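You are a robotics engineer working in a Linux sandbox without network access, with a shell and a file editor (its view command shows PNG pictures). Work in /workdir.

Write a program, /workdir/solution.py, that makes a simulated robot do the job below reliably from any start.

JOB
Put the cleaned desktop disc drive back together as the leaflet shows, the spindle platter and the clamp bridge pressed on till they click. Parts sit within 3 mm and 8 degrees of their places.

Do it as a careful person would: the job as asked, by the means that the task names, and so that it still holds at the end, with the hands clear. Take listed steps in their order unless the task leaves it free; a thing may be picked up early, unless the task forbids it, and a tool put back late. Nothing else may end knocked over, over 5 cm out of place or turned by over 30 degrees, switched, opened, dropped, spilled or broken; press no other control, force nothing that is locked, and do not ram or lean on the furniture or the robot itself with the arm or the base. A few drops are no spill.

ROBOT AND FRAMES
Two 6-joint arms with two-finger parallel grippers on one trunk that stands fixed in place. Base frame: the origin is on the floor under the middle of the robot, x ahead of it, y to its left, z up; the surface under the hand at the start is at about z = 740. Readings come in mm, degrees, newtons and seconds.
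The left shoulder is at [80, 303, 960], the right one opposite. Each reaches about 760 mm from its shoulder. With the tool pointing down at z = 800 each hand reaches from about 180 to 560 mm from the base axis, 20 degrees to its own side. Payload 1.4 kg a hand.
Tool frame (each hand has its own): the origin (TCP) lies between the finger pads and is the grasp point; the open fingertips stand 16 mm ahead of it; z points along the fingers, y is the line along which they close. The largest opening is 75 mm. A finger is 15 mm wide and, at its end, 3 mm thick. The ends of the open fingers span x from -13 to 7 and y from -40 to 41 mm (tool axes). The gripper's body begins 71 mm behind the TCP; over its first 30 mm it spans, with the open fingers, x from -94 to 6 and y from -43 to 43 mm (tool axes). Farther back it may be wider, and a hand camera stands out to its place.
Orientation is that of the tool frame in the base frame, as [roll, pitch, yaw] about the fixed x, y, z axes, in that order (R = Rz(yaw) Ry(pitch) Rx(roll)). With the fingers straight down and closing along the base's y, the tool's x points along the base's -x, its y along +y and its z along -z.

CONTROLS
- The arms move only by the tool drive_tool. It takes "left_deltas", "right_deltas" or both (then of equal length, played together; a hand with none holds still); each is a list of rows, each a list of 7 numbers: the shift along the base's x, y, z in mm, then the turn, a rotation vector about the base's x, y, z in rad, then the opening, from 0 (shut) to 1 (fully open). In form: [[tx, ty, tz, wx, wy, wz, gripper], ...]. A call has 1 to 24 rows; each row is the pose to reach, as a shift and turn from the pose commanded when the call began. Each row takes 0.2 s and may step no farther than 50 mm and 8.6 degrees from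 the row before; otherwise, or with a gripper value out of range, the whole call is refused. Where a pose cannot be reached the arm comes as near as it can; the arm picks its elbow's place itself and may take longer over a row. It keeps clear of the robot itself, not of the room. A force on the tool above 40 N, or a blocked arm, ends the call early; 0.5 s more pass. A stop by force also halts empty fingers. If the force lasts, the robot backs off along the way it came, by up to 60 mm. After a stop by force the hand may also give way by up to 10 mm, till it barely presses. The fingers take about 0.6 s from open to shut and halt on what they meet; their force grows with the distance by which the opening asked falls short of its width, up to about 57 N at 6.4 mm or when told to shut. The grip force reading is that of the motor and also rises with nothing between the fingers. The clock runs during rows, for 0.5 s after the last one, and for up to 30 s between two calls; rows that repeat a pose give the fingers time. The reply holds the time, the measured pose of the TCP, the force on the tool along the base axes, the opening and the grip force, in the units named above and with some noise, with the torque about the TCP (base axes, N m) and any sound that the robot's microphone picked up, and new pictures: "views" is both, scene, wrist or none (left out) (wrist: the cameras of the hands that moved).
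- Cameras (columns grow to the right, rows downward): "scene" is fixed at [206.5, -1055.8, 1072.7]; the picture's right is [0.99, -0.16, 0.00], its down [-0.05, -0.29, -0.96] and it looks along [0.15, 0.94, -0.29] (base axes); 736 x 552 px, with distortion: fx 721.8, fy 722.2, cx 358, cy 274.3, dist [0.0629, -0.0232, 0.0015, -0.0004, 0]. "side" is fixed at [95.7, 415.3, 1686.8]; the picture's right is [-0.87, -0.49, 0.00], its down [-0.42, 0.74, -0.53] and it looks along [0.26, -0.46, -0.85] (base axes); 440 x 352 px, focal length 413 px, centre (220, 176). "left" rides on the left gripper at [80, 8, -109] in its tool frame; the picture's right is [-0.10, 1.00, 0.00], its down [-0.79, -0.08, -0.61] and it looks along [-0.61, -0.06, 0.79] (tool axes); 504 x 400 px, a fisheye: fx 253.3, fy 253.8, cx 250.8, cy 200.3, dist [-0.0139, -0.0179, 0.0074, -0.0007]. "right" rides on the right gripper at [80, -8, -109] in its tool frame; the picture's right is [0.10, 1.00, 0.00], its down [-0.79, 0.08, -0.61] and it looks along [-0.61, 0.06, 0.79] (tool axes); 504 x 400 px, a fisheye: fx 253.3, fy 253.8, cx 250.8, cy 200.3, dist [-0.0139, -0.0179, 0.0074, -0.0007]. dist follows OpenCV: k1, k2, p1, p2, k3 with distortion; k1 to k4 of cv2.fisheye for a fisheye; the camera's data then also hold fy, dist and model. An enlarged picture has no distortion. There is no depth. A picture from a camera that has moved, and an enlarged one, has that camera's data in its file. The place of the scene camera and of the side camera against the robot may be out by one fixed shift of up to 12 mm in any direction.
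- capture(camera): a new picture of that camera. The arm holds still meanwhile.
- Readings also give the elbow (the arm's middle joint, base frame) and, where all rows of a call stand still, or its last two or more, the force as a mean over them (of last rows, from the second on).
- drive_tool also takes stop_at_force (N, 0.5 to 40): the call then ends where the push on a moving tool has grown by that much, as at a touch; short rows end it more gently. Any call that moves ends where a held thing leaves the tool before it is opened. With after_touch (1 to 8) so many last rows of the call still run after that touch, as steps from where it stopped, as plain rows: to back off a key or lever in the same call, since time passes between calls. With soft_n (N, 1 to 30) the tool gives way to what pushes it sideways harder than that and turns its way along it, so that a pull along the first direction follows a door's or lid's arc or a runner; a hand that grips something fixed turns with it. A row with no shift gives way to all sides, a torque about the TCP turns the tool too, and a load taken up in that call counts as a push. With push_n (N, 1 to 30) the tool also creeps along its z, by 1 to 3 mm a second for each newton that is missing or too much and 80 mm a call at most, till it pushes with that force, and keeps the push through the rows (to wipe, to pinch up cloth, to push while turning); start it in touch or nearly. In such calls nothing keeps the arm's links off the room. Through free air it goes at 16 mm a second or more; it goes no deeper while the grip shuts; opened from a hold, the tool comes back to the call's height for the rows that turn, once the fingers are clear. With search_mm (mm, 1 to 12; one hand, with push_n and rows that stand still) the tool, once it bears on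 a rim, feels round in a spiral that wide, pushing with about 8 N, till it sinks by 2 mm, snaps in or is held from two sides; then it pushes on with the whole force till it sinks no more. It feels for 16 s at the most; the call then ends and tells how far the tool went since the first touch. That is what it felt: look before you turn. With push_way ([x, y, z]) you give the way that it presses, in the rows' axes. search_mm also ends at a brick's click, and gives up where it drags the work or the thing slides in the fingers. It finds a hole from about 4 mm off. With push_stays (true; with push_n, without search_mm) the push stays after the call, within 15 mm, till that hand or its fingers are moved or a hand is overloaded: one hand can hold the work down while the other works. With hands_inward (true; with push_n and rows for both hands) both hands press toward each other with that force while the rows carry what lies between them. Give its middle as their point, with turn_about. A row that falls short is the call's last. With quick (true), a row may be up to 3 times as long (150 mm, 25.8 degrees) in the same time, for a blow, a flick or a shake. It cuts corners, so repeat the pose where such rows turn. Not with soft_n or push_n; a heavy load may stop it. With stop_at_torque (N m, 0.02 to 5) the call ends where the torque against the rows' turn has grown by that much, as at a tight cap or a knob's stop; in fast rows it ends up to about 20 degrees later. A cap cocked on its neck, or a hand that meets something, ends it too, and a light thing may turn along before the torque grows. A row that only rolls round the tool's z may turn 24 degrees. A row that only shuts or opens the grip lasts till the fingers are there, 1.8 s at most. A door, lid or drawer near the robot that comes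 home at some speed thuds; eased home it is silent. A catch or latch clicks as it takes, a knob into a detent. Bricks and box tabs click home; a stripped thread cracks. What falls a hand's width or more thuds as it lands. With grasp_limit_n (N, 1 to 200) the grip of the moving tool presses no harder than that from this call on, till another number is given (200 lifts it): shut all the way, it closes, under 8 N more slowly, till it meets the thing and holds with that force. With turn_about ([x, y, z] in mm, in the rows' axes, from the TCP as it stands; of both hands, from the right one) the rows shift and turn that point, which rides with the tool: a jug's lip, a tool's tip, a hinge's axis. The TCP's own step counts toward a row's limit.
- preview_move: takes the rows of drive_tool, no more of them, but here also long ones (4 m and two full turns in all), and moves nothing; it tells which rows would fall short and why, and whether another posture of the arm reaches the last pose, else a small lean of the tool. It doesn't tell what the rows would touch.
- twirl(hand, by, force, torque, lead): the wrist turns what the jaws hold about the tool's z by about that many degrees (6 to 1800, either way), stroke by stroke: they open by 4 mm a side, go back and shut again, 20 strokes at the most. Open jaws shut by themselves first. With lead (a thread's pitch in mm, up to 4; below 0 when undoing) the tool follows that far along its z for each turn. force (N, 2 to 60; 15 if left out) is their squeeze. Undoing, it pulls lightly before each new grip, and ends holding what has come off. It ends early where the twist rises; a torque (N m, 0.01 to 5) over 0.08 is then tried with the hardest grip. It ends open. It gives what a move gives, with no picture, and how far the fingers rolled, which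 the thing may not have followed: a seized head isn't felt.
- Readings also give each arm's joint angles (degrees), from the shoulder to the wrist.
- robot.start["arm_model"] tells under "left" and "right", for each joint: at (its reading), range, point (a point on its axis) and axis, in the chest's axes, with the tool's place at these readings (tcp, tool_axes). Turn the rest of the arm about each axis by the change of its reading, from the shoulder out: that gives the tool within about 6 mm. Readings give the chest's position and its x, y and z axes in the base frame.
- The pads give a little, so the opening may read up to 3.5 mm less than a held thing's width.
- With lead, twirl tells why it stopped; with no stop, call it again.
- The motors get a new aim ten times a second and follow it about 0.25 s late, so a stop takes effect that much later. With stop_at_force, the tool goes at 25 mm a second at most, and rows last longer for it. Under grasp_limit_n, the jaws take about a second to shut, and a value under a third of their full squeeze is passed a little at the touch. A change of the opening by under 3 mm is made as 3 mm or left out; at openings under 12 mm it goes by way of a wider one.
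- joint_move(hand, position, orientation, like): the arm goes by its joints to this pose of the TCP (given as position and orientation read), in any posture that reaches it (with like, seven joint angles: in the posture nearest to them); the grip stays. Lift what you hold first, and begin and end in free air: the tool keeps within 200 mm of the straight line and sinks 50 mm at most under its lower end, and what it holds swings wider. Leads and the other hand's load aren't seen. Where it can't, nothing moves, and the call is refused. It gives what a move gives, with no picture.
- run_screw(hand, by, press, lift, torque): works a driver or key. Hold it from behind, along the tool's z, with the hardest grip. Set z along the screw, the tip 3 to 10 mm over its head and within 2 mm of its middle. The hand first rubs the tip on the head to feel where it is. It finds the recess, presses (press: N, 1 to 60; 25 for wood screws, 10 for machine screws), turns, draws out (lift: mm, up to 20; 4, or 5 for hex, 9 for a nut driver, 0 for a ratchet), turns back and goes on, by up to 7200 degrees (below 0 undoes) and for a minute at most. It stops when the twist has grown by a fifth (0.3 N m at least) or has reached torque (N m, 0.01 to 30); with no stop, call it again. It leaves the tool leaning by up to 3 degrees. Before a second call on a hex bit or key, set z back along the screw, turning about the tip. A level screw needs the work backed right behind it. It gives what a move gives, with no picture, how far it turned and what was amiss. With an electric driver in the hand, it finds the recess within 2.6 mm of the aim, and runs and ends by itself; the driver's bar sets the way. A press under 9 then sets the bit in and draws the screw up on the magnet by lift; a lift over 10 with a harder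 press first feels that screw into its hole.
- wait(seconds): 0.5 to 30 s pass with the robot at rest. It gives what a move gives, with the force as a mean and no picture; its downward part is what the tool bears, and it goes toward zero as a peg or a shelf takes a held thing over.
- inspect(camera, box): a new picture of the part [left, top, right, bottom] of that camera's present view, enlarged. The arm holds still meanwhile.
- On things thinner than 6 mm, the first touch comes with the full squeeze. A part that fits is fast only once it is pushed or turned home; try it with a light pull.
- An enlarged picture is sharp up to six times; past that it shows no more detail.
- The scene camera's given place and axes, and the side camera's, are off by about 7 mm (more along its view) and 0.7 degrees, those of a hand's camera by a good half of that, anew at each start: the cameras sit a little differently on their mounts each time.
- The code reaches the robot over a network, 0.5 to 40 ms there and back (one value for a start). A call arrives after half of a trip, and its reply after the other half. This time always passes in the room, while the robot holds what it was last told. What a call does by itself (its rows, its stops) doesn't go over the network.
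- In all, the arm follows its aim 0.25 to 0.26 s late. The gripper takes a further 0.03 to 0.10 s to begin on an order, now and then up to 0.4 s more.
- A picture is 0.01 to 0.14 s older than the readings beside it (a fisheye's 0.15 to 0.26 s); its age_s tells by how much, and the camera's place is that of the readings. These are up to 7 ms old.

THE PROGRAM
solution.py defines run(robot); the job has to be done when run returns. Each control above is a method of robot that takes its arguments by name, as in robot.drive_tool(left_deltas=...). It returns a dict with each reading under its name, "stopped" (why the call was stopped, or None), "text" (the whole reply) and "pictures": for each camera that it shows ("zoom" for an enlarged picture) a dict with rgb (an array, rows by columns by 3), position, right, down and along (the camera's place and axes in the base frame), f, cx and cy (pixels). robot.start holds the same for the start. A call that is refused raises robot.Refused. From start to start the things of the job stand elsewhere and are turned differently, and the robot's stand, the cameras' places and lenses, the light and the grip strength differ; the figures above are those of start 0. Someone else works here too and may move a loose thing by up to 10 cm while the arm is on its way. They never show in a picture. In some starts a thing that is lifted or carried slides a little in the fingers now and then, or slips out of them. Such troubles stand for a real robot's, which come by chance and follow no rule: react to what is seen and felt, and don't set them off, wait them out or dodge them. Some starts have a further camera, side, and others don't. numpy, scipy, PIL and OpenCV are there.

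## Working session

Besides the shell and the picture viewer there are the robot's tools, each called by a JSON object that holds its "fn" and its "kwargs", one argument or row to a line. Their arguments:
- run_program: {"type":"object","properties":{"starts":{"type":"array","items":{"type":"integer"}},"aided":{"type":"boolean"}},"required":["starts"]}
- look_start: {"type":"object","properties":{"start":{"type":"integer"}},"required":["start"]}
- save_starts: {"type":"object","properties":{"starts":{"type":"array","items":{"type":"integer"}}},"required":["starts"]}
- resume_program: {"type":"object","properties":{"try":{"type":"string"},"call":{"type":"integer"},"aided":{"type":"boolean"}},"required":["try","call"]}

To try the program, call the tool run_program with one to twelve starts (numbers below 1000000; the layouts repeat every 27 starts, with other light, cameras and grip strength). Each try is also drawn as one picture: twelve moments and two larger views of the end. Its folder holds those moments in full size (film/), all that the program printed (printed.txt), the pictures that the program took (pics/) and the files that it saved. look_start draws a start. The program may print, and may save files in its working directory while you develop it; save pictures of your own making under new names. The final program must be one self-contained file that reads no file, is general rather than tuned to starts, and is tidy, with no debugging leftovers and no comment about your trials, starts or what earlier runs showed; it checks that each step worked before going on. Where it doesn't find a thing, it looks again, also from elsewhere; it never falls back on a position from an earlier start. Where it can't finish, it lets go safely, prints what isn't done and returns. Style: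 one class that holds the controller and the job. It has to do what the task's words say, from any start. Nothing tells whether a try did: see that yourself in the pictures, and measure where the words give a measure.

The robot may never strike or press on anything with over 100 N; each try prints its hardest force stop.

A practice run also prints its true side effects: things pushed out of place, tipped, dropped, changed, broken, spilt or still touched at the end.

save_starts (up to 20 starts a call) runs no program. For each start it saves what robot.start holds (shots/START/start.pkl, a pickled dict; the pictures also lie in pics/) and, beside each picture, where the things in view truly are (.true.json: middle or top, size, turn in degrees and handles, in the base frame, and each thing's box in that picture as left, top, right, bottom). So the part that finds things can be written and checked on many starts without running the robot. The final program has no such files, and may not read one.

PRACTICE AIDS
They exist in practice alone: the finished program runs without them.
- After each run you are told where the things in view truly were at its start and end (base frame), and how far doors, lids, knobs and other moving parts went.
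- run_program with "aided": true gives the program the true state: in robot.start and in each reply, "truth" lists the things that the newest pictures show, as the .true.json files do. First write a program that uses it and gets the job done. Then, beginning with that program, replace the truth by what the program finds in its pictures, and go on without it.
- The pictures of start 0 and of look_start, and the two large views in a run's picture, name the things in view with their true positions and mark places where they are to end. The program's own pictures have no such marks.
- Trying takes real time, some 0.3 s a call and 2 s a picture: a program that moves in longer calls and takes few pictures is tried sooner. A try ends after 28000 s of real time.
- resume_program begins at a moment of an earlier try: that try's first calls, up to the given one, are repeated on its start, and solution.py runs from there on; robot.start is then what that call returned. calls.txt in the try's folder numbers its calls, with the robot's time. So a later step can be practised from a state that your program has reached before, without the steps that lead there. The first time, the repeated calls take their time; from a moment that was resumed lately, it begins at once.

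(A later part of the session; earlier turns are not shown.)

```bash
cd /workdir && cat src/g_move.py src/h_find.py
```

```text
    # ------------------------------------------------------------ moving

    def send(self, arm, readings, passing=(), **options):
        """Drive through tool poses as the arm reads them; tells whether the call ran to its end."""
        origin = forward(arm.links, arm.aim)
        rows = [[*(step[:3, 3] - origin[:3, 3]).tolist(), *rotation_vector(step[:3, :3] @ origin[:3, :3].T).tolist(),
                 arm.opening / 75] for step in readings]
        self.reply = self.robot.drive_tool(**{arm.hand + '_deltas': rows}, **options)
        whole = not self.reply['stopped'] and 'out of reach' not in self.reply['text']
        for motors in [*passing, backward(arm.links, read_tool(self.reply, arm.hand))[0]]:
            follow(arm, motors)
        arm.aim = backward(arm.links, readings[-1])[0] if whole else arm.motors
        arm.width = self.reply[arm.hand + '_grip_width']
        arm.berth += 8 * ("robot's body" in self.reply['text'])
        self.clicked |= 'snap' in self.reply['text']
        if arm.load and 'left the tool' in self.reply['text']:
            thing = arm.load
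            self.let_go(arm, None, SLID)
            self.lose(thing, 'has slipped out of the fingers')
        return whole

    def go(self, arm, tools, pace=35, hold=2, touching=False):
        """Drive the tool through true poses; in free air, learn how far the arm sags from its aim."""
        path, spare = joints_for(arm, np.array(paced([self.where(arm), *tools], pace, 7)))
        motors, aims = aims_along(arm, np.clip(path, *arm.links.limits.T))
        trust = 1 - 0.65 * np.exp(-joint_travel(arm.joints, path[-1]) / 12)
        readings = paced(forward(arm.links, np.vstack([arm.aim, aims])), 48, 8.4)
        readings += readings[-1:] * (hold + 18 * (hold > 1 and spare[-1] < RESTLESS))
        for first in range(0, len(readings), 24):
            if not self.send(arm, readings[first:first + 24], () if touching else motors[:-1]):
                if touching:
                    return
                raise Setback(f"the {arm.hand} arm was stopped ({self.reply['stopped'] or 'out of reach'})")
        if not touching:
            arm.aim = arm.aim + trust * (arm.motors - motors[-1])

    def bear(self, arm, rest, force):
        """Press the held thing straight down with a force, by aiming the soft joints past their angles at rest."""
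        heights = (forward(arm.links, rest + 1e-4 * np.eye(7, 6)) @ arm.load.pose)[:, 2, 3]
        aim = rest - force * (heights[:6] - heights[6]) / 1e-4 / STIFFNESS
        readings = paced(forward(arm.links, np.array([arm.aim, aim])), 30, 5)
        return self.send(arm, readings + readings[-1:] * 2)

    def set_fingers(self, arm, opening, force=200):
        arm.opening = float(np.clip(opening, 0, 75))
        self.send(arm, [forward(arm.links, arm.aim)] * 3, grasp_limit_n=force)

    def settle(self, arm, target, tolerance):
        """Correct the tool's place until it is within a tolerance sideways."""
        for attempt in range(7):
            miss = target[:3, 3] - self.where(arm)[:3, 3]
            if np.hypot(*miss[:2]) < tolerance * (1 + 0.15 * attempt) and abs(miss[2]) < 1.5:
                break
            self.go(arm, [target], pace=8, hold=1)

    def rise(self, arm, height, pace=10):
        self.go(arm, [shifted(self.where(arm), UP * height)], pace=pace)

    def gaps(self, points, margin, but=()):
        """How far points are above the table and all that stands on it."""
        gaps = points[..., 2] - TABLE_Z - cell_values(self.tall, (points[..., :2] - BENCH_LOW) / MAP_CELL)
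        low, high = points.reshape(-1, 3).min(0), points.reshape(-1, 3).max(0)
        for thing in self.present(*but):
            place, reach = self.where(thing), thing.kind.body.radius + margin + 5
            if np.all((place[:2, 3] > low[:2] - reach) & (place[:2, 3] < high[:2] + reach)):
                gaps = np.minimum(gaps, gaps_over(thing.kind.reliefs, place, points, margin))
        return gaps

    def travel(self, arm, target, margin=18):
        """Rise, cross over everything in between and come down at the target."""
        goal = np.clip(joints_for(arm, target)[0], *arm.links.limits.T)
        tools = tool_at(arm, np.linspace(arm.joints, goal, int(joint_travel(goal, arm.joints) / 1.5) + 2))
        points = gripper_points(round(max(arm.width, arm.opening)))
        if arm.load:
            points = np.vstack([points, apply(arm.load.pose, outline(arm.load.kind.body, 1e3 * UP, 8)[0])])
        swept = points @ tools[:, :3, :3].transpose(0, 2, 1) + tools[:, None, :3, 3]
        levels = tools[:, 2, 3] + margin - self.gaps(swept, WIDE, [arm.load]).min(1)
        levels[[0, -1]] = np.maximum(levels[[0, -1]], tools[[0, -1], 2, 3])
        tools[:, 2, 3] = np.minimum(np.maximum.accumulate(levels), np.maximum.accumulate(levels[::-1])[::-1])
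        self.go(arm, [*thinned(tools), target])

    def park(self, arm):
        """Move an arm up to its own side, out of the other's way."""
        place = pose((290, arm.side * 400, 960), yaw=arm.side * 15) @ DOWNWARD
        if np.linalg.norm(step_between(self.where(arm), place)[:3]) > 40:
            self.travel(arm, place, margin=40)

    def call_on(self, arm):
        self.park(self.arms[arm.side > 0])

    # ------------------------------------------------------------ finding the parts

    def lookouts(self, aside=0):
        """The arms and tool poses from which the bench is searched, with the middle of each view."""
        return [Record(arm=arm, middle=np.array([ahead, arm.side * y + aside]),
                       tool=pose((0, arm.side * y + aside, 0)) @ leaning(x, z, tilt))
                for arm in self.arms
                for (x, z, tilt, ahead), y in ((NEAR_VIEW, 130), (FAR_VIEW, 130), (FAR_VIEW, 400), (NEAR_VIEW, 400))]

    def hidden(self, arm):
        """Where the gripper and its load fill an arm's wide picture."""
        rays, tool = fisheye_rays(arm.lens, 4), inverse(self.camera(arm)) @ self.where(arm)
        scene = [(gripper_model(arm.width), tool)] + ([(arm.load.kind.body, tool @ arm.load.pose)] if arm.load else [])
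        covered = (cast(scene, rays.reshape(-1, 3))[2] >= 0).reshape(rays.shape[:2])
        return np.kron(ndimage.binary_dilation(covered, iterations=3), np.ones((4, 4), bool))

    def assembly(self, thing):
        """A thing and all that rides on it, as models in its own frame."""
        return [(thing.kind.body, np.eye(4))] + [(body, rider.pose @ place) for rider in self.things
                                                 if rider.holder is thing for body, place in self.assembly(rider)]

    def scan(self, lookout, kinds):
        """Take a wide picture from a lookout, and a close look at whatever in it may be a part of these kinds."""
        arm = lookout.arm
        self.call_on(arm)
        self.travel(arm, lookout.tool, margin=60)
        layers = classify(self.robot.capture(camera=arm.hand)['pictures'][arm.hand]['rgb'])
        layers[self.hidden(arm)] = False
        self.shots.append(Record(arm=arm, joints=arm.joints, layers=layers[..., [TABLE, REDDISH]]))
        for kind in sorted(kinds, key=lambda kind: -kind.body.radius):
            loose = [thing for thing in self.things if thing.kind is kind and thing.holder is None]
            if loose:
                camera = self.camera(arm)
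                spots = spot(layers, arm.lens, camera, kind, self.assembly(loose[0]))
                guesses = [inverse(camera) @ each.place for each in sorted(spots, key=lambda each: -each.score)]
                for guess in [g for g in guesses if not self.screened(arm, apply(g, kind.body.centre), loose)][:len(loose) + 1]:
                    self.examine(arm, loose, guess)

    def screened(self, arm, point, but):
        """Whether a known thing lies between an arm's camera and a point in its frame."""
        back = inverse(self.camera(arm))
        scene = [(thing.kind.body, back @ self.where(thing)) for thing in self.present(*but)]
        return cast(scene, unit(point)[None])[0][0] < np.linalg.norm(point) + 8

    def examine(self, arm, candidates, guess):
        """Look closely at a place in an arm's camera where one of these like things seems to be."""
        def distance(thing):
            expected, slope = self.sighting(arm, thing)
            miss = step_between(expected, guess)[:3]
            return miss @ np.linalg.solve((slope @ self.doubt @ slope.T + vague)[:3, :3], miss)

        kind = candidates[0].kind
        vague = spread(2 + kind.body.radius / 20, (3, 3, 5)) + depth_doubt(guess, 0.035)
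        known = min((thing for thing in candidates if not thing.lost and distance(thing) < 16), key=distance, default=None)
        thing = known or min(candidates, key=lambda thing: 0 if thing.lost else thing.match)
        if not (known or thing.lost or thing.match < SURE_MATCH):
            return
        view = self.zoom_on(arm, apply(self.camera(arm) @ guess, kind.body.points), 12)
        if known:
            expected, slope = self.sighting(arm, thing)
            guesses = [pose(guess[:3, 3], expected[:3, :3])]
            vague[3:, 3:] = (1.5 * slope @ self.doubt @ slope.T + spread(0, 0.5))[3:, 3:]
        else:
            guesses = [guess @ pose(yaw=yaw) for yaw in (range(0, 360 // len(kind.turns), 90) if kind.turns else [0])]
        found = best_of(self.fits_from(arm, view, thing, guesses, vague))
        self.note(arm, view, thing, found)
        if found and found.match > max(kind.match, 0.65):
            self.enter(arm, thing, found)

    def fits_from(self, arm, view, thing, guesses, doubt):
        """Fits of a thing that start from guesses at its pose in an arm's camera."""
        back, riders = inverse(self.camera(arm)), self.assembly(thing)[1:]
        around = [(other.kind.body, back @ self.where(other)) for other in self.present(thing)]
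        around.append((gripper_model(arm.width), back @ self.where(arm)))
        fits = [fit(view, thing.kind.body, guess, doubt, around + [(body, guess @ place) for body, place in riders])
                for guess in guesses]
        return [each for each in fits if each]

    def enter(self, arm, thing, found):
        """Take a fit from afar into the estimate; if it contradicts a poorer one, it replaces that."""
        poor = 1 + 3 * (found.match < 0.9) * (thing.kind.slant > 1)
        found.bias = found.bias + poor ** 2 * (spread(0.5, 0.7) + depth_doubt(found.place, 0.007))
        if thing.lost or self.surprise(arm, thing, found) > 7:
            if not thing.lost and found.match < thing.match:
                return
            self.reset(thing, None, levelled(self.camera(arm) @ found.place, TABLE_Z + thing.kind.rest),
                       ANYWHERE + thing.kind.lie)
            thing.lost, thing.match = False, 0
        thing.match = max(thing.match, found.match)
        self.absorb(arm, thing, found)

    def note(self, arm, view, thing, found):
        pass

    def footprint(self, thing, margin):
        """The cells of the bench's map that a thing covers."""
        return gaps_over(thing.kind.reliefs, self.where(thing), bench_points(MAP_CELL, TABLE_Z - 100), margin) < 0

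    def map_bench(self):
        """Work out where the table is bare, or would be without the parts, and where something tall may stand."""
        points = bench_points(MAP_CELL, TABLE_Z)
        seen = np.max([from_above(shot.layers, shot.arm.lens, self.camera(shot.arm, shot.joints), points)
                       for shot in self.shots], axis=0)
        pink = ndimage.binary_opening(seen[..., 1] > 0.5, round_mask(5))
        self.bare |= seen[..., 0] > 0.9
        low = self.bare | ndimage.binary_dilation(pink, iterations=3)
        for thing in self.present():
            if thing.holder is None:
                covered = self.footprint(thing, WIDE)
                low |= covered
                if thing.pose[2, 3] < TABLE_Z + 2 and tilt_of(thing.pose) < 2:
                    self.bare |= covered & ~pink
        unknown = ndimage.binary_opening(~low & (points[..., 0] > 520), round_mask(5))
        self.tall = ndimage.maximum_filter(np.minimum(1.8 * MAP_CELL * np.cumsum(unknown, axis=0), 280), 3)

    def survey(self):
        """Look over the whole bench with both hands, and once more from other places if a part is missing."""
        for aside in (0, -70):
            for lookout in self.lookouts(aside):
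                if not aside or any(thing.lost for thing in self.things):
                    self.scan(lookout, self.kinds.values())
                    self.look_at_fingers(lookout.arm)
        self.map_bench()
        cover = max(self.present(), key=lambda thing: thing.kind.slant, default=self.chassis)
        for thing in self.things:
            if thing.lost:
                thing.pose = cover.pose

    def search(self, thing, views):
        """Look for a lost thing from up to so many lookouts around its last place; tells whether it was found."""
        last = self.where(thing)[:2, 3]
        lookouts = [lookout for aside in (0, -70, 60) for lookout in self.lookouts(aside)]
        for lookout in sorted(lookouts, key=lambda lookout: np.linalg.norm((lookout.middle - last) * [1, 0.5]))[:views]:
            if thing.lost:
                self.scan(lookout, [thing.kind])
        self.map_bench()
        return not thing.lost

    def search_nearby(self, thing):
        """Look down from up to three sides on the place where a thing went missing; tells whether it was found."""
        above = np.r_[self.where(thing)[:2, 3], TABLE_Z + 110 + thing.kind.body.radius / 2]
        for yaw in (0, 70, -70):
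            lookouts = [Record(arm=arm, tool=pose(above, yaw=yaw) @ leaning(-1.5 * tilt, 0, tilt))
                        for tilt in TILTS[1:] for arm in self.arms]
            costs = [posture_cost(each.arm, each.tool) + each.tool[2, 2] * 8 for each in lookouts]
            if thing.lost and np.isfinite(min(costs)):
                self.scan(lookouts[np.argmin(costs)], [thing.kind])
                if thing.lost:
                    self.comb(lookouts[np.argmin(costs)].arm, thing)
        return not thing.lost

    def lying_at(self, thing, place):
        """A thing's pose if it lay level at a place, on the table or on what stands there."""
        place = levelled(place, TABLE_Z)
        points = apply(place, (thing.kind.body.points[:, None] * np.outer([0.3, 0.7], [1, 1, 0])).reshape(-1, 3))
        return shifted(place, -UP * np.percentile(self.gaps(points, TIGHT, [thing]), 35))

    def comb(self, arm, thing):
        """Try a thing's model all around its last place, where it may have fallen on something."""
        kind, last, camera = thing.kind, self.where(thing), self.camera(arm)
        pitch = 5 + 0.5 * kind.body.radius
        steps = np.arange(-round(55 / pitch), round(55 / pitch) + 1) * pitch
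        places = np.array([self.lying_at(thing, shifted(last, (x, y, 0)) @ pose(yaw=yaw)) for x in steps for y in steps
                           for yaw in ((-25, 0, 25) if kind.turns else [0]) if np.hypot(x, y) < 58 + pitch / 2])
        view = self.zoom_on(arm, np.vstack([apply(place, kind.body.points) for place in places]))
        twins = [self.where(other) for other in self.present() if other.kind is kind]
        fits = self.fits_from(arm, view, thing, inverse(camera) @ places, spread((0.3 * pitch, 0.3 * pitch, 5), (8, 8, 7)))
        found = best_of(each for each in fits if each.support > 25 and all(
            np.linalg.norm((camera @ each.place - twin)[:2, 3]) > kind.body.radius for twin in twins))
        self.note(arm, view, thing, found)
        if found and found.match > max(kind.match, 0.65):
            place = self.lying_at(thing, camera @ found.place)
            in_drive = gaps_over(self.chassis.kind.reliefs, self.where(self.chassis), place[:3, 3], WIDE) < 100
            for lie in (spread((0, 0, 0.7), (1, 1, 0)), spread((0, 0, 8), (15, 15, 0))):
                self.reset(thing, self.chassis if in_drive and thing is not self.chassis else None, place, ANYWHERE + lie)
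                if self.surprise(arm, thing, found) < 3.5:
                    break
            self.absorb(arm, thing, found)
            thing.lost = False
```

```bash
cd /workdir && cat src/i_plan.py src/k_job.py
```

```text
    # ------------------------------------------------------------ planning

    def posture_costs(self, kind, places, lifts=(0, HOVER)):
        """The cost of each arm's grasps of a kind at each of these places, clearance aside."""
        tools = np.asarray(places)[..., None, :, :] @ np.array([grasp.tool for grasp in kind.grasps])
        costs = [np.max([posture_cost(arm, pose(UP * lift) @ tools) for lift in lifts], 0) for arm in self.arms]
        return np.stack(costs, -2) + [grasp.cost / 2 for grasp in kind.grasps]

    def room_costs(self, thing, place, but=()):
        """What its surroundings at a place add to each grasp of a thing; infinite where there is no room."""
        points = apply(place, np.array([grasp.points for grasp in thing.kind.grasps]))
        tight, roomy = (self.gaps(points, margin, [thing, *but]).min(1) for margin in (TIGHT, ROOMY))
        unseen = (points[..., 2] < TABLE_Z + 15) & ~cell_values(self.bare, (points[..., :2] - BENCH_LOW) / MAP_CELL)
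        return np.where(tight < -0.5, np.inf, 0.8 * (roomy < -0.5) + 1.5 * unseen.any(1))

    def grasp_costs(self, thing, place=None, but=()):
        """The cost of each arm's grasps of a thing at a place, or of going on with the grasp that holds it now."""
        if place is None and hasattr(thing.holder, 'hand'):
            return np.array([[0 if arm.load is thing and arm.hold is grasp else np.inf for grasp in thing.kind.grasps]
                             for arm in self.arms])
        place = self.where(thing) if place is None else place
        return self.posture_costs(thing.kind, place) + self.room_costs(thing, place, but) + thing.tried

    def rehearse(self):
        """Build the drive in thought, to learn where each seat lies and which grasps have room there."""
        self.chassis.pose, self.chassis.lost = pose((*BENCH_HIGH / 2, TABLE_Z + 20)), False
        for step, thing in zip(self.steps, self.things[1:]):
            thing.holder, thing.pose, thing.lost = step.base, step.seat, False
            step.places = [inverse(self.chassis.pose) @ self.where(thing) @ pose(yaw=turn) for turn in thing.kind.turns or [0]]
            step.room = self.room_costs(thing, self.where(thing))
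            step.strain = np.array([(grasp.tilt / 25) ** 2 * (1 + thing.kind.clicks) + thing.kind.clicks * (grasp.lever / 28) ** 4
                                    for grasp in thing.kind.grasps])
        for thing in self.things:
            thing.holder, thing.lost = None, True

    def free_places(self, thing, but=(), reserved=False):
        """Poses at which a thing could stand on the bare table within easy reach."""
        taken = ndimage.binary_dilation(~self.bare, iterations=2) | reserved
        for other in self.present(thing, *but):
            taken |= self.footprint(other, WIDE)
        body, spots = thing.kind.body, np.mgrid[290:579:18, -528:529:22].reshape(2, -1).T
        floor = np.stack(np.meshgrid(*(np.linspace(body.low[i], body.high[i], 2 + int(body.radius / 4)) for i in (0, 1))), -1)
        places = []
        for yaw in range(0, 360, 20) if thing.kind.turns else [0]:
            cells = (spots[:, None] + floor.reshape(-1, 2) @ pose(yaw=yaw)[:2, :2].T - BENCH_LOW) / MAP_CELL
            places += [pose((*spot, TABLE_Z), yaw=yaw) for spot in spots[~cell_values(taken, cells).any(1)]]
        return self.random.permutation(np.reshape(places, (-1, 4, 4)))[:500]

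    def transfer(self, thing, taking, giving, goal):
        """The cheapest choice of an arm and a hold, given the grasps' costs where a thing is and at its goal."""
        kind = thing.kind
        costs = holds(kind, taking) + holds(kind, giving)
        arm, hold = np.unravel_index(costs.argmin(), costs.shape)
        take, give = (kind.grasps[kind.families[hold][each[arm, kind.families[hold]].argmin()]] for each in (taking, giving))
        return Record(thing=thing, arm=self.arms[arm], take=take, give=give, goal=goal, cost=costs.min(),
                      step=None, raked=None)

    def stopover(self, thing, taking, onward, goal, limit=np.inf, reserved=False):
        """The best transfer to a free place from which the thing can go on to a goal at the costs onward."""
        kind, best = thing.kind, Record(cost=limit)
        if taking.min() + onward.min() + EXTRA_MOVE < limit:
            places, ends = self.free_places(thing, reserved=reserved), np.array([self.where(thing), goal])[:, :2, 3]
            legs = np.linalg.norm(places[:, None, :2, 3] - ends, axis=2).sum(1) - np.linalg.norm(ends[1] - ends[0])
            detours, rough = EXTRA_MOVE + legs / 600, holds(kind, self.posture_costs(kind, places, [0]))
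            bounds = detours + sum((rough + holds(kind, costs)).min((1, 2)) for costs in (taking, onward))
            for rank, index in enumerate(np.argsort(bounds)[:150]):
                if bounds[index] < best.cost and (rank < 25 or np.isinf(best.cost)):
                    there = self.grasp_costs(thing, places[index])
                    move = self.transfer(thing, taking, there, places[index])
                    move.cost += self.transfer(thing, there, onward, goal).cost + detours[index]
                    best = min(best, move, key=lambda move: move.cost)
        return best if best.cost < limit else None

    def set_aside(self, thing, reserved):
        """A transfer that takes a thing off the reserved cells of the bench."""
        taking = self.grasp_costs(thing)
        return self.stopover(thing, taking, np.zeros(taking.shape), self.where(thing), reserved=reserved)

    def make_room(self, thing):
        """A transfer of a neighbour that keeps the gripper from a thing."""
        place = self.where(thing)
        reserved = np.linalg.norm(bench_points(MAP_CELL, place[2, 3]) - place[:3, 3], axis=-1) < thing.kind.body.radius + 40
        others = [other for other in self.present(thing) if other.holder is None and other is not thing.holder]
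        for other in sorted(others, key=lambda other: self.grasp_costs(thing, but=[other]).min() + other.kind.body.radius / 40):
            if np.isfinite(self.grasp_costs(thing, but=[other])).any():
                move = self.set_aside(other, reserved | self.footprint(other, WIDE))
                if move:
                    return move
        return None

    def route(self, thing, goals, giving, reserved=False):
        """The first transfer on a thing's cheapest way to one of the goals, or None."""
        taking = self.grasp_costs(thing)
        direct = min((self.transfer(thing, taking, *pair) for pair in zip(giving, goals)), key=lambda move: move.cost)
        detour = self.stopover(thing, taking, np.min(giving, 0), goals[0], direct.cost, reserved)
        return detour or (direct if np.isfinite(direct.cost) else None)

    def outlook(self, sites):
        """What the steps that are left would cost with the chassis at each of these sites."""
        total = np.zeros(len(sites))
        steps = [step for step in self.steps if not step.part]
        for step, thing in zip(steps, [thing for thing in self.things[1:] if not thing.step]):
            taking = holds(step.kind, self.grasp_costs(thing, but=[self.chassis]))
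            taking = np.minimum(taking - taking.min(), EXTRA_MOVE + 1) if np.isfinite(taking).any() and not thing.lost else 0
            alive = np.isfinite(total)
            giving = self.posture_costs(step.kind, sites[alive, None] @ step.places, [0]) + step.room + step.strain
            total[alive] += (holds(step.kind, giving) + taking).min((1, 2, 3))
        return total

    def site_move(self):
        """The next transfer towards a better site for the chassis; None if it is best left where it is."""
        chassis, taking = self.chassis, self.grasp_costs(self.chassis)
        staying = self.outlook(self.where(chassis)[None])[0] - EXTRA_MOVE - len(self.assembly(chassis))
        if staying < FAIR_OUTLOOK:
            return None
        small = [thing for thing in self.present(chassis) if thing.holder is None and thing.kind.body.radius < 75]
        sites = self.free_places(chassis, small)
        rims = [apply(self.where(thing), thing.kind.body.points) * [1, 1, 0] for thing in small]
        in_way = [[thing for thing, rim in zip(small, rims) if gaps_over(chassis.kind.reliefs, site, rim, WIDE).min() < 0]
                  for site in sites]
        rough = self.posture_costs(chassis.kind, sites, [0])
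        costs = self.outlook(sites) + (EXTRA_MOVE + 1) * np.array([len(things) for things in in_way])
        costs += np.linalg.norm((sites - chassis.pose)[:, :2, 3], axis=1) / 120
        bounds = costs + np.minimum((taking + rough).min((1, 2)), taking.min() + rough.min((1, 2)) + 2 * EXTRA_MOVE)
        for _ in range(20):
            if bounds.min(initial=np.inf) >= staying:
                break
            index = bounds.argmin()
            bounds[index], site = np.inf, sites[index]
            move = self.route(chassis, [site], [self.grasp_costs(chassis, site, in_way[index])])
            if move and in_way[index]:
                blocker = max(in_way[index], key=lambda thing: thing.kind.body.radius)
                reserved = gaps_over(chassis.kind.reliefs, site, bench_points(MAP_CELL, 0), WIDE) < 0
                move = self.set_aside(blocker, ndimage.binary_dilation(reserved, iterations=4))
                bounds[[blocker in things for things in in_way]] = np.inf
            if move:
                return move
        return self.make_room(chassis) if np.isinf(taking).all() and np.isinf(staying) else None

    def rake_move(self, thing):
        """The next transfer towards raking a thing in with the bridge, or None."""
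        place, bridge = self.where(thing)[:3, 3], self.bases['bridge']
        outward = place - self.arms[int(place[1] < 0)].links.base
        lane = pose(place, yaw=np.degrees(np.arctan2(outward[1], outward[0])))
        cells = apply(inverse(lane), bench_points(MAP_CELL, TABLE_Z))
        reserved = (np.abs(cells[..., 1]) < 45) & (np.abs(cells[..., 0] + 100) < 185)
        in_way = [other for other in self.present(thing, bridge) if (self.footprint(other, TIGHT) & reserved).any()]
        if in_way:
            return self.set_aside(min(in_way, key=lambda other: self.where(other)[0, 3]), reserved)
        goals = [lane, lane @ pose(yaw=180)]
        move = self.route(bridge, goals, [self.grasp_costs(bridge, goal, [thing]) for goal in goals], reserved)
        if move and any(move.goal is goal for goal in goals):
            move.raked = thing
        return move

    def step_move(self, step):
        """The next transfer towards filling a step's seat, or None."""
        goals = [self.where(step.base) @ step.seat @ pose(yaw=turn) for turn in step.kind.turns or [0]]
        spares = [thing for thing in self.present() if thing.kind is step.kind and not thing.step]
        for thing in sorted(spares, key=lambda thing: (not thing.holder, self.grasp_costs(thing).min())):
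            move = self.route(thing, goals, [self.grasp_costs(thing, goal) + step.strain for goal in goals])
            if move and any(move.goal is goal for goal in goals):
                move.step = step
            move = move or self.make_room(thing)
            if move:
                return move
        return None

    # ------------------------------------------------------------ the job

    def carry_out(self, move):
        arm, thing = move.arm, move.thing
        self.call_on(arm)
        if arm.load is not thing:
            if move.step and thing.body.radius > 75:
                self.learn_seat(arm, move.step, move.goal @ move.give.tool)
            self.pick(arm, thing, move.take)
        if move.step:
            self.fit_part(arm, thing, move.step, move.goal, move.give)
        elif move.raked:
            self.rake(arm, move.raked, move.goal, move.give)
        else:
            self.set_down(arm, thing, move.goal, move.give)

    def uncover(self, thing):
        """A transfer of a wide part that may be lying on a thing which is nowhere to be seen."""
        covers = [other for other in self.present() if other.holder is None and other.kind.rest
                  and np.linalg.norm((other.pose - self.where(thing))[:2, 3]) < other.body.radius + 20]
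        return self.set_aside(covers[0], self.footprint(covers[0], WIDE)) if covers else None

    def next_move(self, step):
        """The next transfer towards a step, after finding what it needs."""
        spares = [thing for thing in self.things if thing.kind is step.kind and not thing.step]
        if self.chassis.lost and not self.search(self.chassis, 12):
            return None
        for arm in self.arms:
            if arm.load:
                return self.set_aside(arm.load, False)
        for thing in self.present(*spares):
            if thing.holder and not thing.step:
                return self.set_aside(thing, False)
        if all(thing.lost for thing in spares) and not self.search(spares[0], 3):
            move = self.uncover(spares[0])
            if move or not self.search(spares[0], 12):
                return move
        for thing in self.present():
            if thing.kind.name == 'damper' and self.posture_costs(thing.kind, self.where(thing)).min() > FAR_FETCHED:
                move = not thing.step and self.rake_move(thing)
                if move:
                    return move
        move = None if self.sited else self.site_move()
        self.sited = move is None
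        return move or self.step_move(step)

    def recover(self, lost_before):
        """After a setback, lift the hands clear and look for whatever has just gone missing."""
        for arm in self.arms:
            if self.where(arm)[2, 3] < TABLE_Z + 70:
                self.go(arm, [shifted(self.where(arm), UP * 35)], pace=8, touching=True)
        for thing in self.things:
            if thing.lost and thing not in lost_before:
                self.sited &= thing is not self.chassis
                self.attach(thing, None)
                if not self.search_nearby(thing):
                    self.search(thing, 5)

    def complete(self, step):
        """Work at a step until it is done or nothing more can be tried; tells whether it is done."""
        setbacks, lost_before, move = 0, None, None
        for _ in range(30):
            try:
                if lost_before is not None:
                    self.recover(lost_before)
                lost_before, move = [thing for thing in self.things if thing.lost], None
                move = self.next_move(step)
                if move is None:
                    self.sited = False
                    raise Setback(f'there is no way to go on with the {step.kind.name}')
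                self.carry_out(move)
                lost_before = None
            except (Setback, self.robot.Refused) as setback:
                print(f'Setback: {setback}.')
                setbacks += 1 if move else 3
                if move:
                    move.thing.tried[int(move.arm.side < 0)] += [0.7 * (grasp.tilt == move.take.tilt)
                                                                 for grasp in move.thing.kind.grasps]
            if step.part or setbacks > 7:
                break
        return bool(step.part)

    def withdraw(self):
        """Put down whatever is still held, and take the hands away."""
        for arm in self.arms:
            with contextlib.suppress(Setback, self.robot.Refused):
                move = arm.load and self.set_aside(arm.load, False)
                if move:
                    self.carry_out(move)
            with contextlib.suppress(Setback, self.robot.Refused):
                self.park(arm)

    def build(self):
        self.survey()
        for step in self.steps:
            if not self.complete(step):
                break
        self.withdraw()
        left = [step.kind.name for step in self.steps if not step.part]
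        print('Not fitted: ' + ', '.join(left) + '.' if left else 'The drive is assembled.')


def run(robot):
    DriveAssembly(robot).build()
```

```bash
cd /workdir && cat src/j_handle.py; cat dev/debug.py dev/x9.py
```

```text
    # ------------------------------------------------------------ taking and putting down

    def lose(self, thing, why):
        thing.lost = True
        raise Setback(f'the {thing.kind.name} {why}')

    def sight(self, arm, thing, upset=ON_TABLE):
        """Look at a thing under the hand, from higher up if need be."""
        if not self.look(arm, thing, upset):
            self.rise(arm, 45)
            if not self.look(arm, thing, upset):
                self.lose(thing, 'is not where it should be')

    def pick(self, arm, thing, grasp):
        """Take a thing up."""
        def target(height):
            return shifted(self.where(thing) @ grasp.tool, UP * height)

        clear, arm.opening = thing.kind.body.high[2] - grasp.level + 4, grasp.opening
        self.travel(arm, target(clear + 20))
        self.sight(arm, thing)
        self.go(arm, [target(clear + 1)], pace=10)
        if not self.look(arm, thing):
            self.rise(arm, 20)
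            self.sight(arm, thing)
        self.settle(arm, target(clear), 1.5)
        self.go(arm, [target(0.5)], pace=5, hold=1)
        self.settle(arm, target(0), 2)
        self.forget_play(arm)
        holder, taken_at = thing.holder, self.where(arm)
        self.attach(thing, arm)
        self.loosen(thing, grasp.upset)
        if self.shut(arm, thing, grasp):
            self.rise(arm, 20, pace=6)
            if self.check_grip(arm):
                return
            self.go(arm, [taken_at], pace=5, touching=True)
        self.let_go(arm, holder, SLID)
        self.rise(arm, clear + 20)
        self.sight(arm, thing, SLID)
        raise Setback(f'the {thing.kind.name} was not gripped well')

    def shut(self, arm, thing, grasp):
        """Shut the fingers on a thing; tells whether they hold it, a soft one neither flattened nor tipped."""
        self.set_fingers(arm, 0, thing.kind.squeeze)
        if thing.kind.soft and arm.width < grasp.width - 4.3:
            self.set_fingers(arm, grasp.opening)
            self.set_fingers(arm, 0, 0.6 * thing.kind.squeeze)
        arm.load, arm.hold = thing, grasp
        return abs(arm.width - grasp.width) < 4.5 and (
            not thing.kind.soft or self.check_grip(arm) and tilt_of(self.where(thing)) < 8)

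    def check_grip(self, arm):
        """Measure how the held thing lies in the fingers, where it may slide or swivel; tells whether it showed."""
        thing = arm.load
        thing.body, pads = squashed(thing, arm.width), inverse(thing.pose) @ PADS
        slide = adjoint(pads) @ spread((1.2, 0.5, 1.2), (2, 7, 2)) @ adjoint(pads).T + spread((0, 0, 3), 0)
        view = self.zoom_on(arm, apply(self.where(thing), thing.body.points), 16)
        fits = [self.fit_item(arm, view, thing, slide, share=0.5)]
        if not fits[0] or fits[0].match < thing.kind.match + 0.05:
            fits.append(self.fit_item(arm, view, thing, share=0.5))
            fits += [self.fit_item(arm, view, thing, slide, pads @ turns_about(1, angle) @ inverse(pads))
                     for angle in np.radians([-24, -12, 12, 24])]
        found = best_of(fits)
        if not found:
            return False
        found.bias = found.bias + thing.kind.soft * depth_doubt(found.place, 0.05)
        if self.surprise(arm, thing, found) > 3.5:
            if found.match < thing.kind.match:
                return False
            self.loosen(thing, 3 * slide)
        self.absorb(arm, thing, found)
        return True

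    def tool_for(self, thing, goal, grasp):
        """Where the tool must be for the thing that it holds to be at its goal."""
        if thing.kind.turns is None:
            twist = grasp.tool[:3, :3] @ thing.pose[:3, :3]
            goal = goal @ pose(yaw=np.degrees(np.arctan2(twist[1, 0] - twist[0, 1], twist[0, 0] + twist[1, 1])))
        return goal @ inverse(thing.pose)

    def can_hold(self, arm, tool):
        """Whether a loaded arm reaches a pose of its tool, and its gripper has room there."""
        gaps = self.gaps(apply(tool, gripper_points(round(arm.width))), TIGHT, [arm.load])
        return np.isfinite(posture_cost(arm, np.array([tool, shifted(tool, UP * HOVER)]))).all() and gaps.min() > -1.5

    def let_go(self, arm, holder, upset):
        """Open the fingers a little and leave the held thing to a new holder."""
        thing, arm.load = arm.load, None
        self.attach(thing, holder)
        self.loosen(thing, upset)
        thing.body = thing.kind.body
        self.set_fingers(arm, arm.width + 9)

    def set_down(self, arm, thing, goal, grasp):
        """Stand the held thing on the table, aslant if the arm cannot level it."""
        def target(height):
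            tool = self.tool_for(thing, goal, grasp)
            if not self.can_hold(arm, tool):
                tool = goal @ grasp.tool
                lowest = apply(tool, np.vstack([apply(thing.pose, thing.body.points), gripper_points(round(arm.width))]))
                height += TABLE_Z - lowest[:, 2].min()
            return shifted(tool, UP * height)

        self.travel(arm, target(18 + thing.body.radius / 5))
        self.check_grip(arm)
        self.go(arm, [target(18), target(5)], pace=5, hold=1)
        self.go(arm, [target(-2)], pace=2.5, hold=1, touching=True)
        self.bear(arm, arm.motors, 1 + 3 * (thing is self.chassis))
        self.let_go(arm, None, 0 * ON_TABLE)
        thing.pose = levelled(thing.pose, TABLE_Z)
        self.doubt[thing.block[2:5], :] = self.doubt[:, thing.block[2:5]] = 0
        self.loosen(thing, ON_TABLE)
        self.rise(arm, thing.body.high[2] - grasp.level + 24)
        self.sight(arm, thing)

    def rake(self, arm, thing, goal, grasp):
        """Lay the held bridge with its hole over a thing that is out of reach, and draw the thing nearer."""
        def target(height, drawn=0):
            place = pose(self.where(thing)[:3, 3] + UP * height + inward * drawn, goal[:3, :3])
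            return self.tool_for(arm.load, place, grasp)

        inward = unit((arm.links.base - goal[:3, 3]) * [1, 1, 0])
        self.travel(arm, target(45))
        if not (self.check_grip(arm) and self.can_hold(arm, target(12))):
            raise Setback('the bridge has slid in the fingers')
        self.sight(arm, thing)
        self.go(arm, [target(14)], pace=6)
        self.settle(arm, target(14), 1.5)
        self.go(arm, [target(1.5), target(1.5, 72), target(1.5, 65)], pace=4, touching=True)
        thing.pose = shifted(thing.pose, inward * 65)
        self.loosen(thing, spread((4, 4, 0), 0))
        self.rise(arm, 45, pace=5)
        self.sight(arm, thing)

    # ------------------------------------------------------------ fitting a part

    def marks(self):
        """The chassis and the parts last fitted that tell how it is turned."""
        return [self.chassis] + [step.part for step in self.steps if step.part and step.kind.turns][-2:]

    def look_at_seat(self, arm, step, aside=0):
        """Measure the drive around a step's seat, by what shows best first; tells whether any of it showed."""
        around = apply(self.where(step.base) @ step.seat, [(x + aside, y, 5) for x in (-50, 50) for y in (-50, 50)])
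        view, fits = self.zoom_on(arm, around), []
        for mark in self.marks():
            carry = adjoint(inverse(self.where(mark)) @ self.where(self.chassis))
            found = self.fit_item(arm, view, mark, carry @ ON_TABLE @ carry.T)
            if found and found.support > 35:
                fits.append((mark, found))
        fits.sort(key=lambda pair: (pair[1].support < 200 and self.surprise(arm, *pair) > 4,
                                    (0.6 - pair[1].match) * min(pair[1].support, 300)))
        for rank, (mark, found) in enumerate(fits):
            if self.surprise(arm, mark, found) > 4:
                if found.match < SURE_MATCH or mark is self.chassis and (rank or found.support < 200):
                    continue
                self.loosen(*((mark, NUDGED) if rank else (self.chassis, ON_TABLE)))
            self.absorb(arm, mark, found)
        return bool(fits)

    def learn_seat(self, arm, step, tool):
        """Look at a seat with the empty hand, for a part so wide that it will hide most of the drive."""
        for mark in self.marks()[1:]:
            self.loosen(mark, NUDGED)
        for height in (60, 25):
            self.travel(arm, shifted(tool, UP * height))
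            if not any([self.look_at_seat(arm, step, aside) for aside in (-45, 45)]):
                self.lose(self.chassis, 'is not where it should be')

    def click_home(self, arm):
        """Press the held thing down harder and harder until it clicks."""
        rest = arm.motors
        for force in range(8, 30, 3):
            if self.clicked or not self.bear(arm, rest, force):
                break

    def glide(self, arm, tool):
        """Lower the tool past a pose in short steps that are each corrected sideways, until it is 3 mm below."""
        for height in (7, 5, 3, 1.3, -0.4, -2, -3.6, -3.6, -3.6):
            self.go(arm, [shifted(tool, UP * height)], pace=8, hold=1)
            print('  glide', self.where(arm)[:3, 3] - tool[:3, 3])
            if self.where(arm)[2, 3] < tool[2, 3] - 3:
                break

    def insert(self, arm, thing, step, turn, grasp):
        """Bring the held thing over its seat and let it down, feeling around if it does not go in."""
        def goal():
            return self.where(step.base) @ step.seat @ turn

        def target(height, aside=0):
            return shifted(self.tool_for(thing, goal(), grasp), UP * height + aside)

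        def height():
            self.check_grip(arm)
            self.look_at_seat(arm, step)
            print('  offset', step_between(goal(), self.where(thing)) * [1, 1, 1, 57, 57, 57], self.reply[arm.hand + '_wrist_force'])
            return self.where(thing)[2, 3] - goal()[2, 3]

        kind, entry, self.clicked = step.kind, step.kind.entry, False
        self.travel(arm, target(entry + 16 + thing.body.radius / 5))
        if not self.look_at_seat(arm, step):
            self.lose(self.chassis, 'is not where it should be')
        for aside in FEELERS @ pose(yaw=-np.degrees(arm.joints[0]))[:3, :3].T:
            if not (self.check_grip(arm) and self.can_hold(arm, target(kind.proud - 2.5))):
                raise Setback(f'the {kind.name} has slid in the fingers')
            lead = aside + goal()[:3, :3] @ kind.lead
            self.go(arm, [target(entry + 12, lead), target(entry + 8, lead)], pace=6)
            height()
            self.glide(arm, target(entry, lead))
            depth = entry - height()
            if -1 < depth < 2:
                self.bear(arm, arm.motors, 6)
                depth = entry - height()
            if depth > 2:
                self.go(arm, [target(entry / 3, lead / 2), target(-2)], pace=3, touching=True)
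                self.bear(arm, arm.motors, 3.5)
                if kind.clicks:
                    self.click_home(arm)
                self.bear(arm, arm.motors, 1)
                if self.clicked if kind.clicks else height() < kind.proud:
                    if kind.slides:
                        self.settle(arm, target(1), 0.6)
                    return
            self.go(arm, [shifted(self.where(arm), UP * (target(entry + 12)[2, 3] - self.where(arm)[2, 3]))], pace=4)
        raise Setback(f'the {kind.name} does not go in')

    def fit_part(self, arm, thing, step, goal, grasp):
        """Fit the held thing, let go of it and check that it has clicked home or is seen in its place."""
        turn = pose(yaw=yaw_of(inverse(self.where(step.base) @ step.seat) @ goal))
        self.insert(arm, thing, step, turn, grasp)
        self.let_go(arm, step.base, spread((1, 1, 2), 2))
        if step.kind.clicks:
            self.reset(thing, step.base, self.where(step.base) @ step.seat @ turn, NUDGED)
            step.part, thing.step = thing, step
        self.rise(arm, thing.body.high[2] - grasp.level + 22)
        self.look_at_seat(arm, step)
        if not step.part:
            self.sight(arm, thing, spread((2, 2, 4), 4))
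            miss = step_between(step.seat @ turn, thing.pose)
            print('  seated', thing.kind.name, miss * [1, 1, 1, 57, 57, 57])
            shift, twist = np.linalg.norm(miss[:3]), np.degrees(np.linalg.norm(miss[3:6 if thing.kind.turns else 5]))
            if shift > (2 if thing.kind.slides else 2.8) or twist > 6:
                raise Setback(f'the {thing.kind.name} does not sit in its place')
            step.part, thing.step = thing, step
import time, pickle
np.set_printoptions(precision=1,suppress=True,linewidth=190)
NAMES={'drive chassis':'chassis','controller board':'board','rubber damper':'damper','motor deck':'deck','laser pickup':'pickup','large gear':'white gear','small gear':'red gear','medium gear':'yellow gear','disc loader':'loader','clamp disc':'clamp','spindle platter':'platter','clamp bridge':'bridge'}
def truth_pose(t):
    zc=t['centre'][2]-t['size'][2]/2 if t['tilt'] else t['foot_top_z'][0]
    return pose([t['centre'][0],t['centre'][1],zc],yaw=t['yaw'])
def fmt(e): return '%s %s'%(e[:3],np.degrees(e[3:]))
_LOG=[]
def log(*a):
    if not _LOG: _LOG.append(open('log.txt','w'))
    _print(*a,file=_LOG[0],flush=True)
_print=print
def say(*a): log(*a); _print(*a)

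_fit=fit; _last=[None]
def fit(*a,**k):
    _last[0]=_fit(*a,**k); return _last[0]
class Debug(DriveAssembly):
    count=0; verbose=True; log=[]; t0=time.time(); save=True; calls=0
    def fit_item(self,arm,view,item,*a,**k):
        expected,slope=self.sighting(arm,item)
        r=super().fit_item(arm,view,item,*a,**k); f=_last[0]; name='fingers' if item is arm else item.kind.name
        self.show(arm,view,name,f,'none' if not f else 'm=%.2f n=%d s=%.1f %s%s'%(f.match,f.support,self.surprise(arm,item,f),fmt(step_between(expected,f.place)),'' if r else ' REJECT'))
        if f and Debug.keep: Debug.log.append(dict(n=Debug.count,hand=arm.hand,name=name,joints=arm.joints,place=f.place,information=f.information,match=f.match,expected=expected,f=view.f,centre=view.centre,held=getattr(item,'holder',None) is arm,scene=[(t.kind.name,inverse(self.camera(arm))@self.where(t)) for t in self.things if t is not item and not t.lost],tool=inverse(self.camera(arm))@self.where(arm),width=arm.width,jpg=cv2.imencode('.jpg',view.image[...,::-1].astype(np.uint8),[1,95])[1]))
        return r
    keep=False
    def show(self,arm,view,name,f,text):
        Debug.count+=1
        if Debug.save:
            im=(255*(view.image[...,::-1]/255)**.75).astype(np.uint8).copy()
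            if f:
                for p,m,w in zip(project(view,apply(f.place,f.edges.points)),f.miss,f.weight):
                    cv2.circle(im,tuple(np.rint(p*16).astype(int)),14,(0,255,0) if abs(m)<1 and w>0.05*f.weight.max() else (0,0,255),-1,cv2.LINE_AA,4)
            cv2.imwrite('f%03d_%s.jpg'%(Debug.count,name.replace(' ','')),im,[1,85])
        if self.verbose: log('   f%03d %s %s'%(Debug.count,arm.hand[0],name),text)
    def note(self,arm,view,thing,f):
        self.show(arm,view,thing.kind.name,f,'spot none' if not f else 'spot %s m=%.2f n=%d at %s'%('NEW' if thing.lost else 's=%.1f'%self.surprise(arm,thing,f),f.match,f.support,(self.camera(arm)@f.place)[:3,3]))
    entries=[]
    def enter(self,arm,thing,f):
        Debug.entries.append((arm.hand,arm.joints,self.things.index(thing),dict(place=f.place,information=f.information,pull=f.pull,bias=f.bias,match=f.match))); super().enter(arm,thing,f)
    def absorb(self,arm,item,f):
        if item is arm: Debug.entries.append((arm.hand,arm.joints,-1,dict(place=f.place,information=f.information,pull=f.pull,bias=f.bias,match=f.match)))
        super().absorb(arm,item,f)
    def versus_truth(self):
        out=[]
        for t in self.robot.start.get('truth',[]):
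            if t['name'] in NAMES:
                c=[x for x in self.named(NAMES[t['name']]) if not x.lost]; T=truth_pose(t)
                x=min(c,key=lambda x:np.linalg.norm(self.where(x)[:2,3]-T[:2,3]),default=None)
                if x is None: out.append(NAMES[t['name']]+' LOST'); continue
                d=self.where(x)[:3,3]-T[:3,3]; dy=(yaw_of(self.where(x))-t['yaw']+90*len(x.kind.turns or 'ab'))%180-90*len(x.kind.turns or 'ab') if 0 else ((yaw_of(self.where(x))-t['yaw']+180/len(x.kind.turns))%(360/len(x.kind.turns))-180/len(x.kind.turns) if x.kind.turns else 0)
                log('  truth',x.kind.name,d,'%.1f'%dy,'tilt %.1f/%s'%(tilt_of(self.where(x)),t['tilt']))
                if np.abs(d).max()>20 or abs(d[2])>4 or abs(dy)>4: out.append('%s %s %.0f'%(x.kind.name,d,dy))
        return out[:3]
    def send(self,arm,readings,*a,**k):
        r=super().send(arm,readings,*a,**k)
        extra=[l for l in self.reply['text'].split('\n') if not l.startswith(('left_','right_','chest','t:','left joints allow','right joints allow','stops so far','stopped in'))]
        if extra or not r: log('   !',self.reply['stopped'],extra)
        return r
    def from_truth(self,truth=None):
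        for t in truth or self.robot.start['truth']:
            if t['name'] in NAMES:
                x=next(x for x in self.named(NAMES[t['name']]) if x.lost); x.lost=False
                self.reset(x,None,truth_pose(t),spread((.5,.5,.3),(.3,.3,.5)) if not t['tilt'] else spread(3,6))
    def draw_map(self,name='map.png'):
        I=np.zeros((*self.bare.shape,3),np.uint8); I[self.bare]=(150,120,85); I[...,2]=np.maximum(I[...,2],np.minimum(255,(self.tall>0)*(100+self.tall/2)))
        for t in self.present(): I[self.footprint(t,TIGHT)]=t.kind.body.colours[0 if t.kind.name not in ('chassis',) and 'gear' not in t.kind.name else 1][::-1]
        cv2.imwrite(name,I[::-1,::-1])
    def state(self):
        return pickle.dumps({k:v for k,v in self.__dict__.items() if k not in('robot','reply')})
    def named(self,name): return [t for t in self.things if t.kind.name==name]
    def dump(self):
        if Debug.keep: pickle.dump(Debug.log,open('fits.pkl','wb'))
def show(m): return '%s %s%d w%d'%(m.thing.kind.name,m.arm.hand[0].upper(),m.take.tilt,m.take.width)+(' RAKE' if m.raked else ' SEAT' if m.step else ' >(%d,%d,%d)'%(*m.goal[:2,3],yaw_of(m.goal)))+' [%.1f]'%m.cost
class Abort(BaseException): pass
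def print(*a):
    if str(a[0]).startswith(('Setback','Not fit','The drive')):
        say('f%03d'%Debug.count,str(a[0])[:110])
        Job.setbacks+=1
        if Job.setbacks>Job.most: raise Abort()
    else: log(*a)
import io
class _P(pickle.Pickler):
    def persistent_id(s,o): return 'Thing' if o is Thing else o.name if type(o) is Record and hasattr(o,'reliefs') else None
class _U(pickle.Unpickler):
    def persistent_load(s,p): return Thing if p=='Thing' else s.kinds[p]
class Job(Debug):
    moves=0; feels=0; setbacks=0; most=9
    def dump_state(self):
        with open('state%d.pkl'%Job.calls,'wb') as f: _P(f).dump({k:v for k,v in self.__dict__.items() if k not in('robot','reply','shots','kinds')})
    def load_state(self,path):
        u=_U(open(path,'rb')); u.kinds=self.kinds; self.__dict__.update(u.load())
        for t in self.things: t.body=t.kind.body
    def next_move(self,step):
        if STATES: self.dump_state()
        return super().next_move(step)
    def carry_out(self,m):
        Job.moves+=1; log('==',show(m),'t=%.0f real %.0f call %d'%(self.reply['t'],time.time()-Debug.t0,Job.calls)); super().carry_out(m)
    def survey(self):
        super().survey(); self.draw_map(); log('lost',[t.kind.name for t in self.things if t.lost],'off',self.versus_truth())
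    def pick(self,arm,th,g):
        super().pick(arm,th,g); log('  picked w %.1f F %.1f'%(arm.width,self.reply[arm.hand+'_grasp_force']),fmt(step_between(inverse(g.tool),th.pose)))
    def check_grip(self,arm):
        th=arm.load; b=th.pose; r=super().check_grip(arm); e=step_between(b,th.pose)
        if np.degrees(np.linalg.norm(e[3:5]))>4 or np.linalg.norm(e[:3])>3: log('  SLID',th.kind.name,fmt(e))
        return r
    def let_go(self,arm,holder,upset):
        if 'left the tool' in self.reply['text']: log('  SLIP',arm.load.kind.name,'at',self.where(arm.load)[:3,3])
        super().let_go(arm,holder,upset)
    def bear(self,arm,rest,force):
        r=super().bear(arm,rest,force); log('  bear',force,self.reply[arm.hand+'_wrist_force'],self.where(arm)[:3,3]-tool_at(arm,rest)[:3,3]); return r
    def glide(self,arm,tool):
        Job.feels+=1; super().glide(arm,tool)
    def set_fingers(self,arm,opening,force=200):
        super().set_fingers(arm,opening,force)
        if opening==0: log('  shut w %.1f F %.1f'%(arm.width,self.reply[arm.hand+'_grasp_force']))
class Counting:
    def __init__(s,r): s.r=r
    def __getattr__(s,n):
        a=getattr(s.r,n)
        if n in('drive_tool','inspect','capture','wait'):
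            def f(**k): Job.calls+=1; return a(**k)
            return f
        return a
STATES=True
def run(robot):
    j=Job(Counting(robot))
    try: j.build()
    except Abort: pass
    finally: j.dump(); say('moves',Job.moves,'plunges',Job.feels,'real %.0f cpu %.0f'%(time.time()-Debug.t0,time.process_time()))
```

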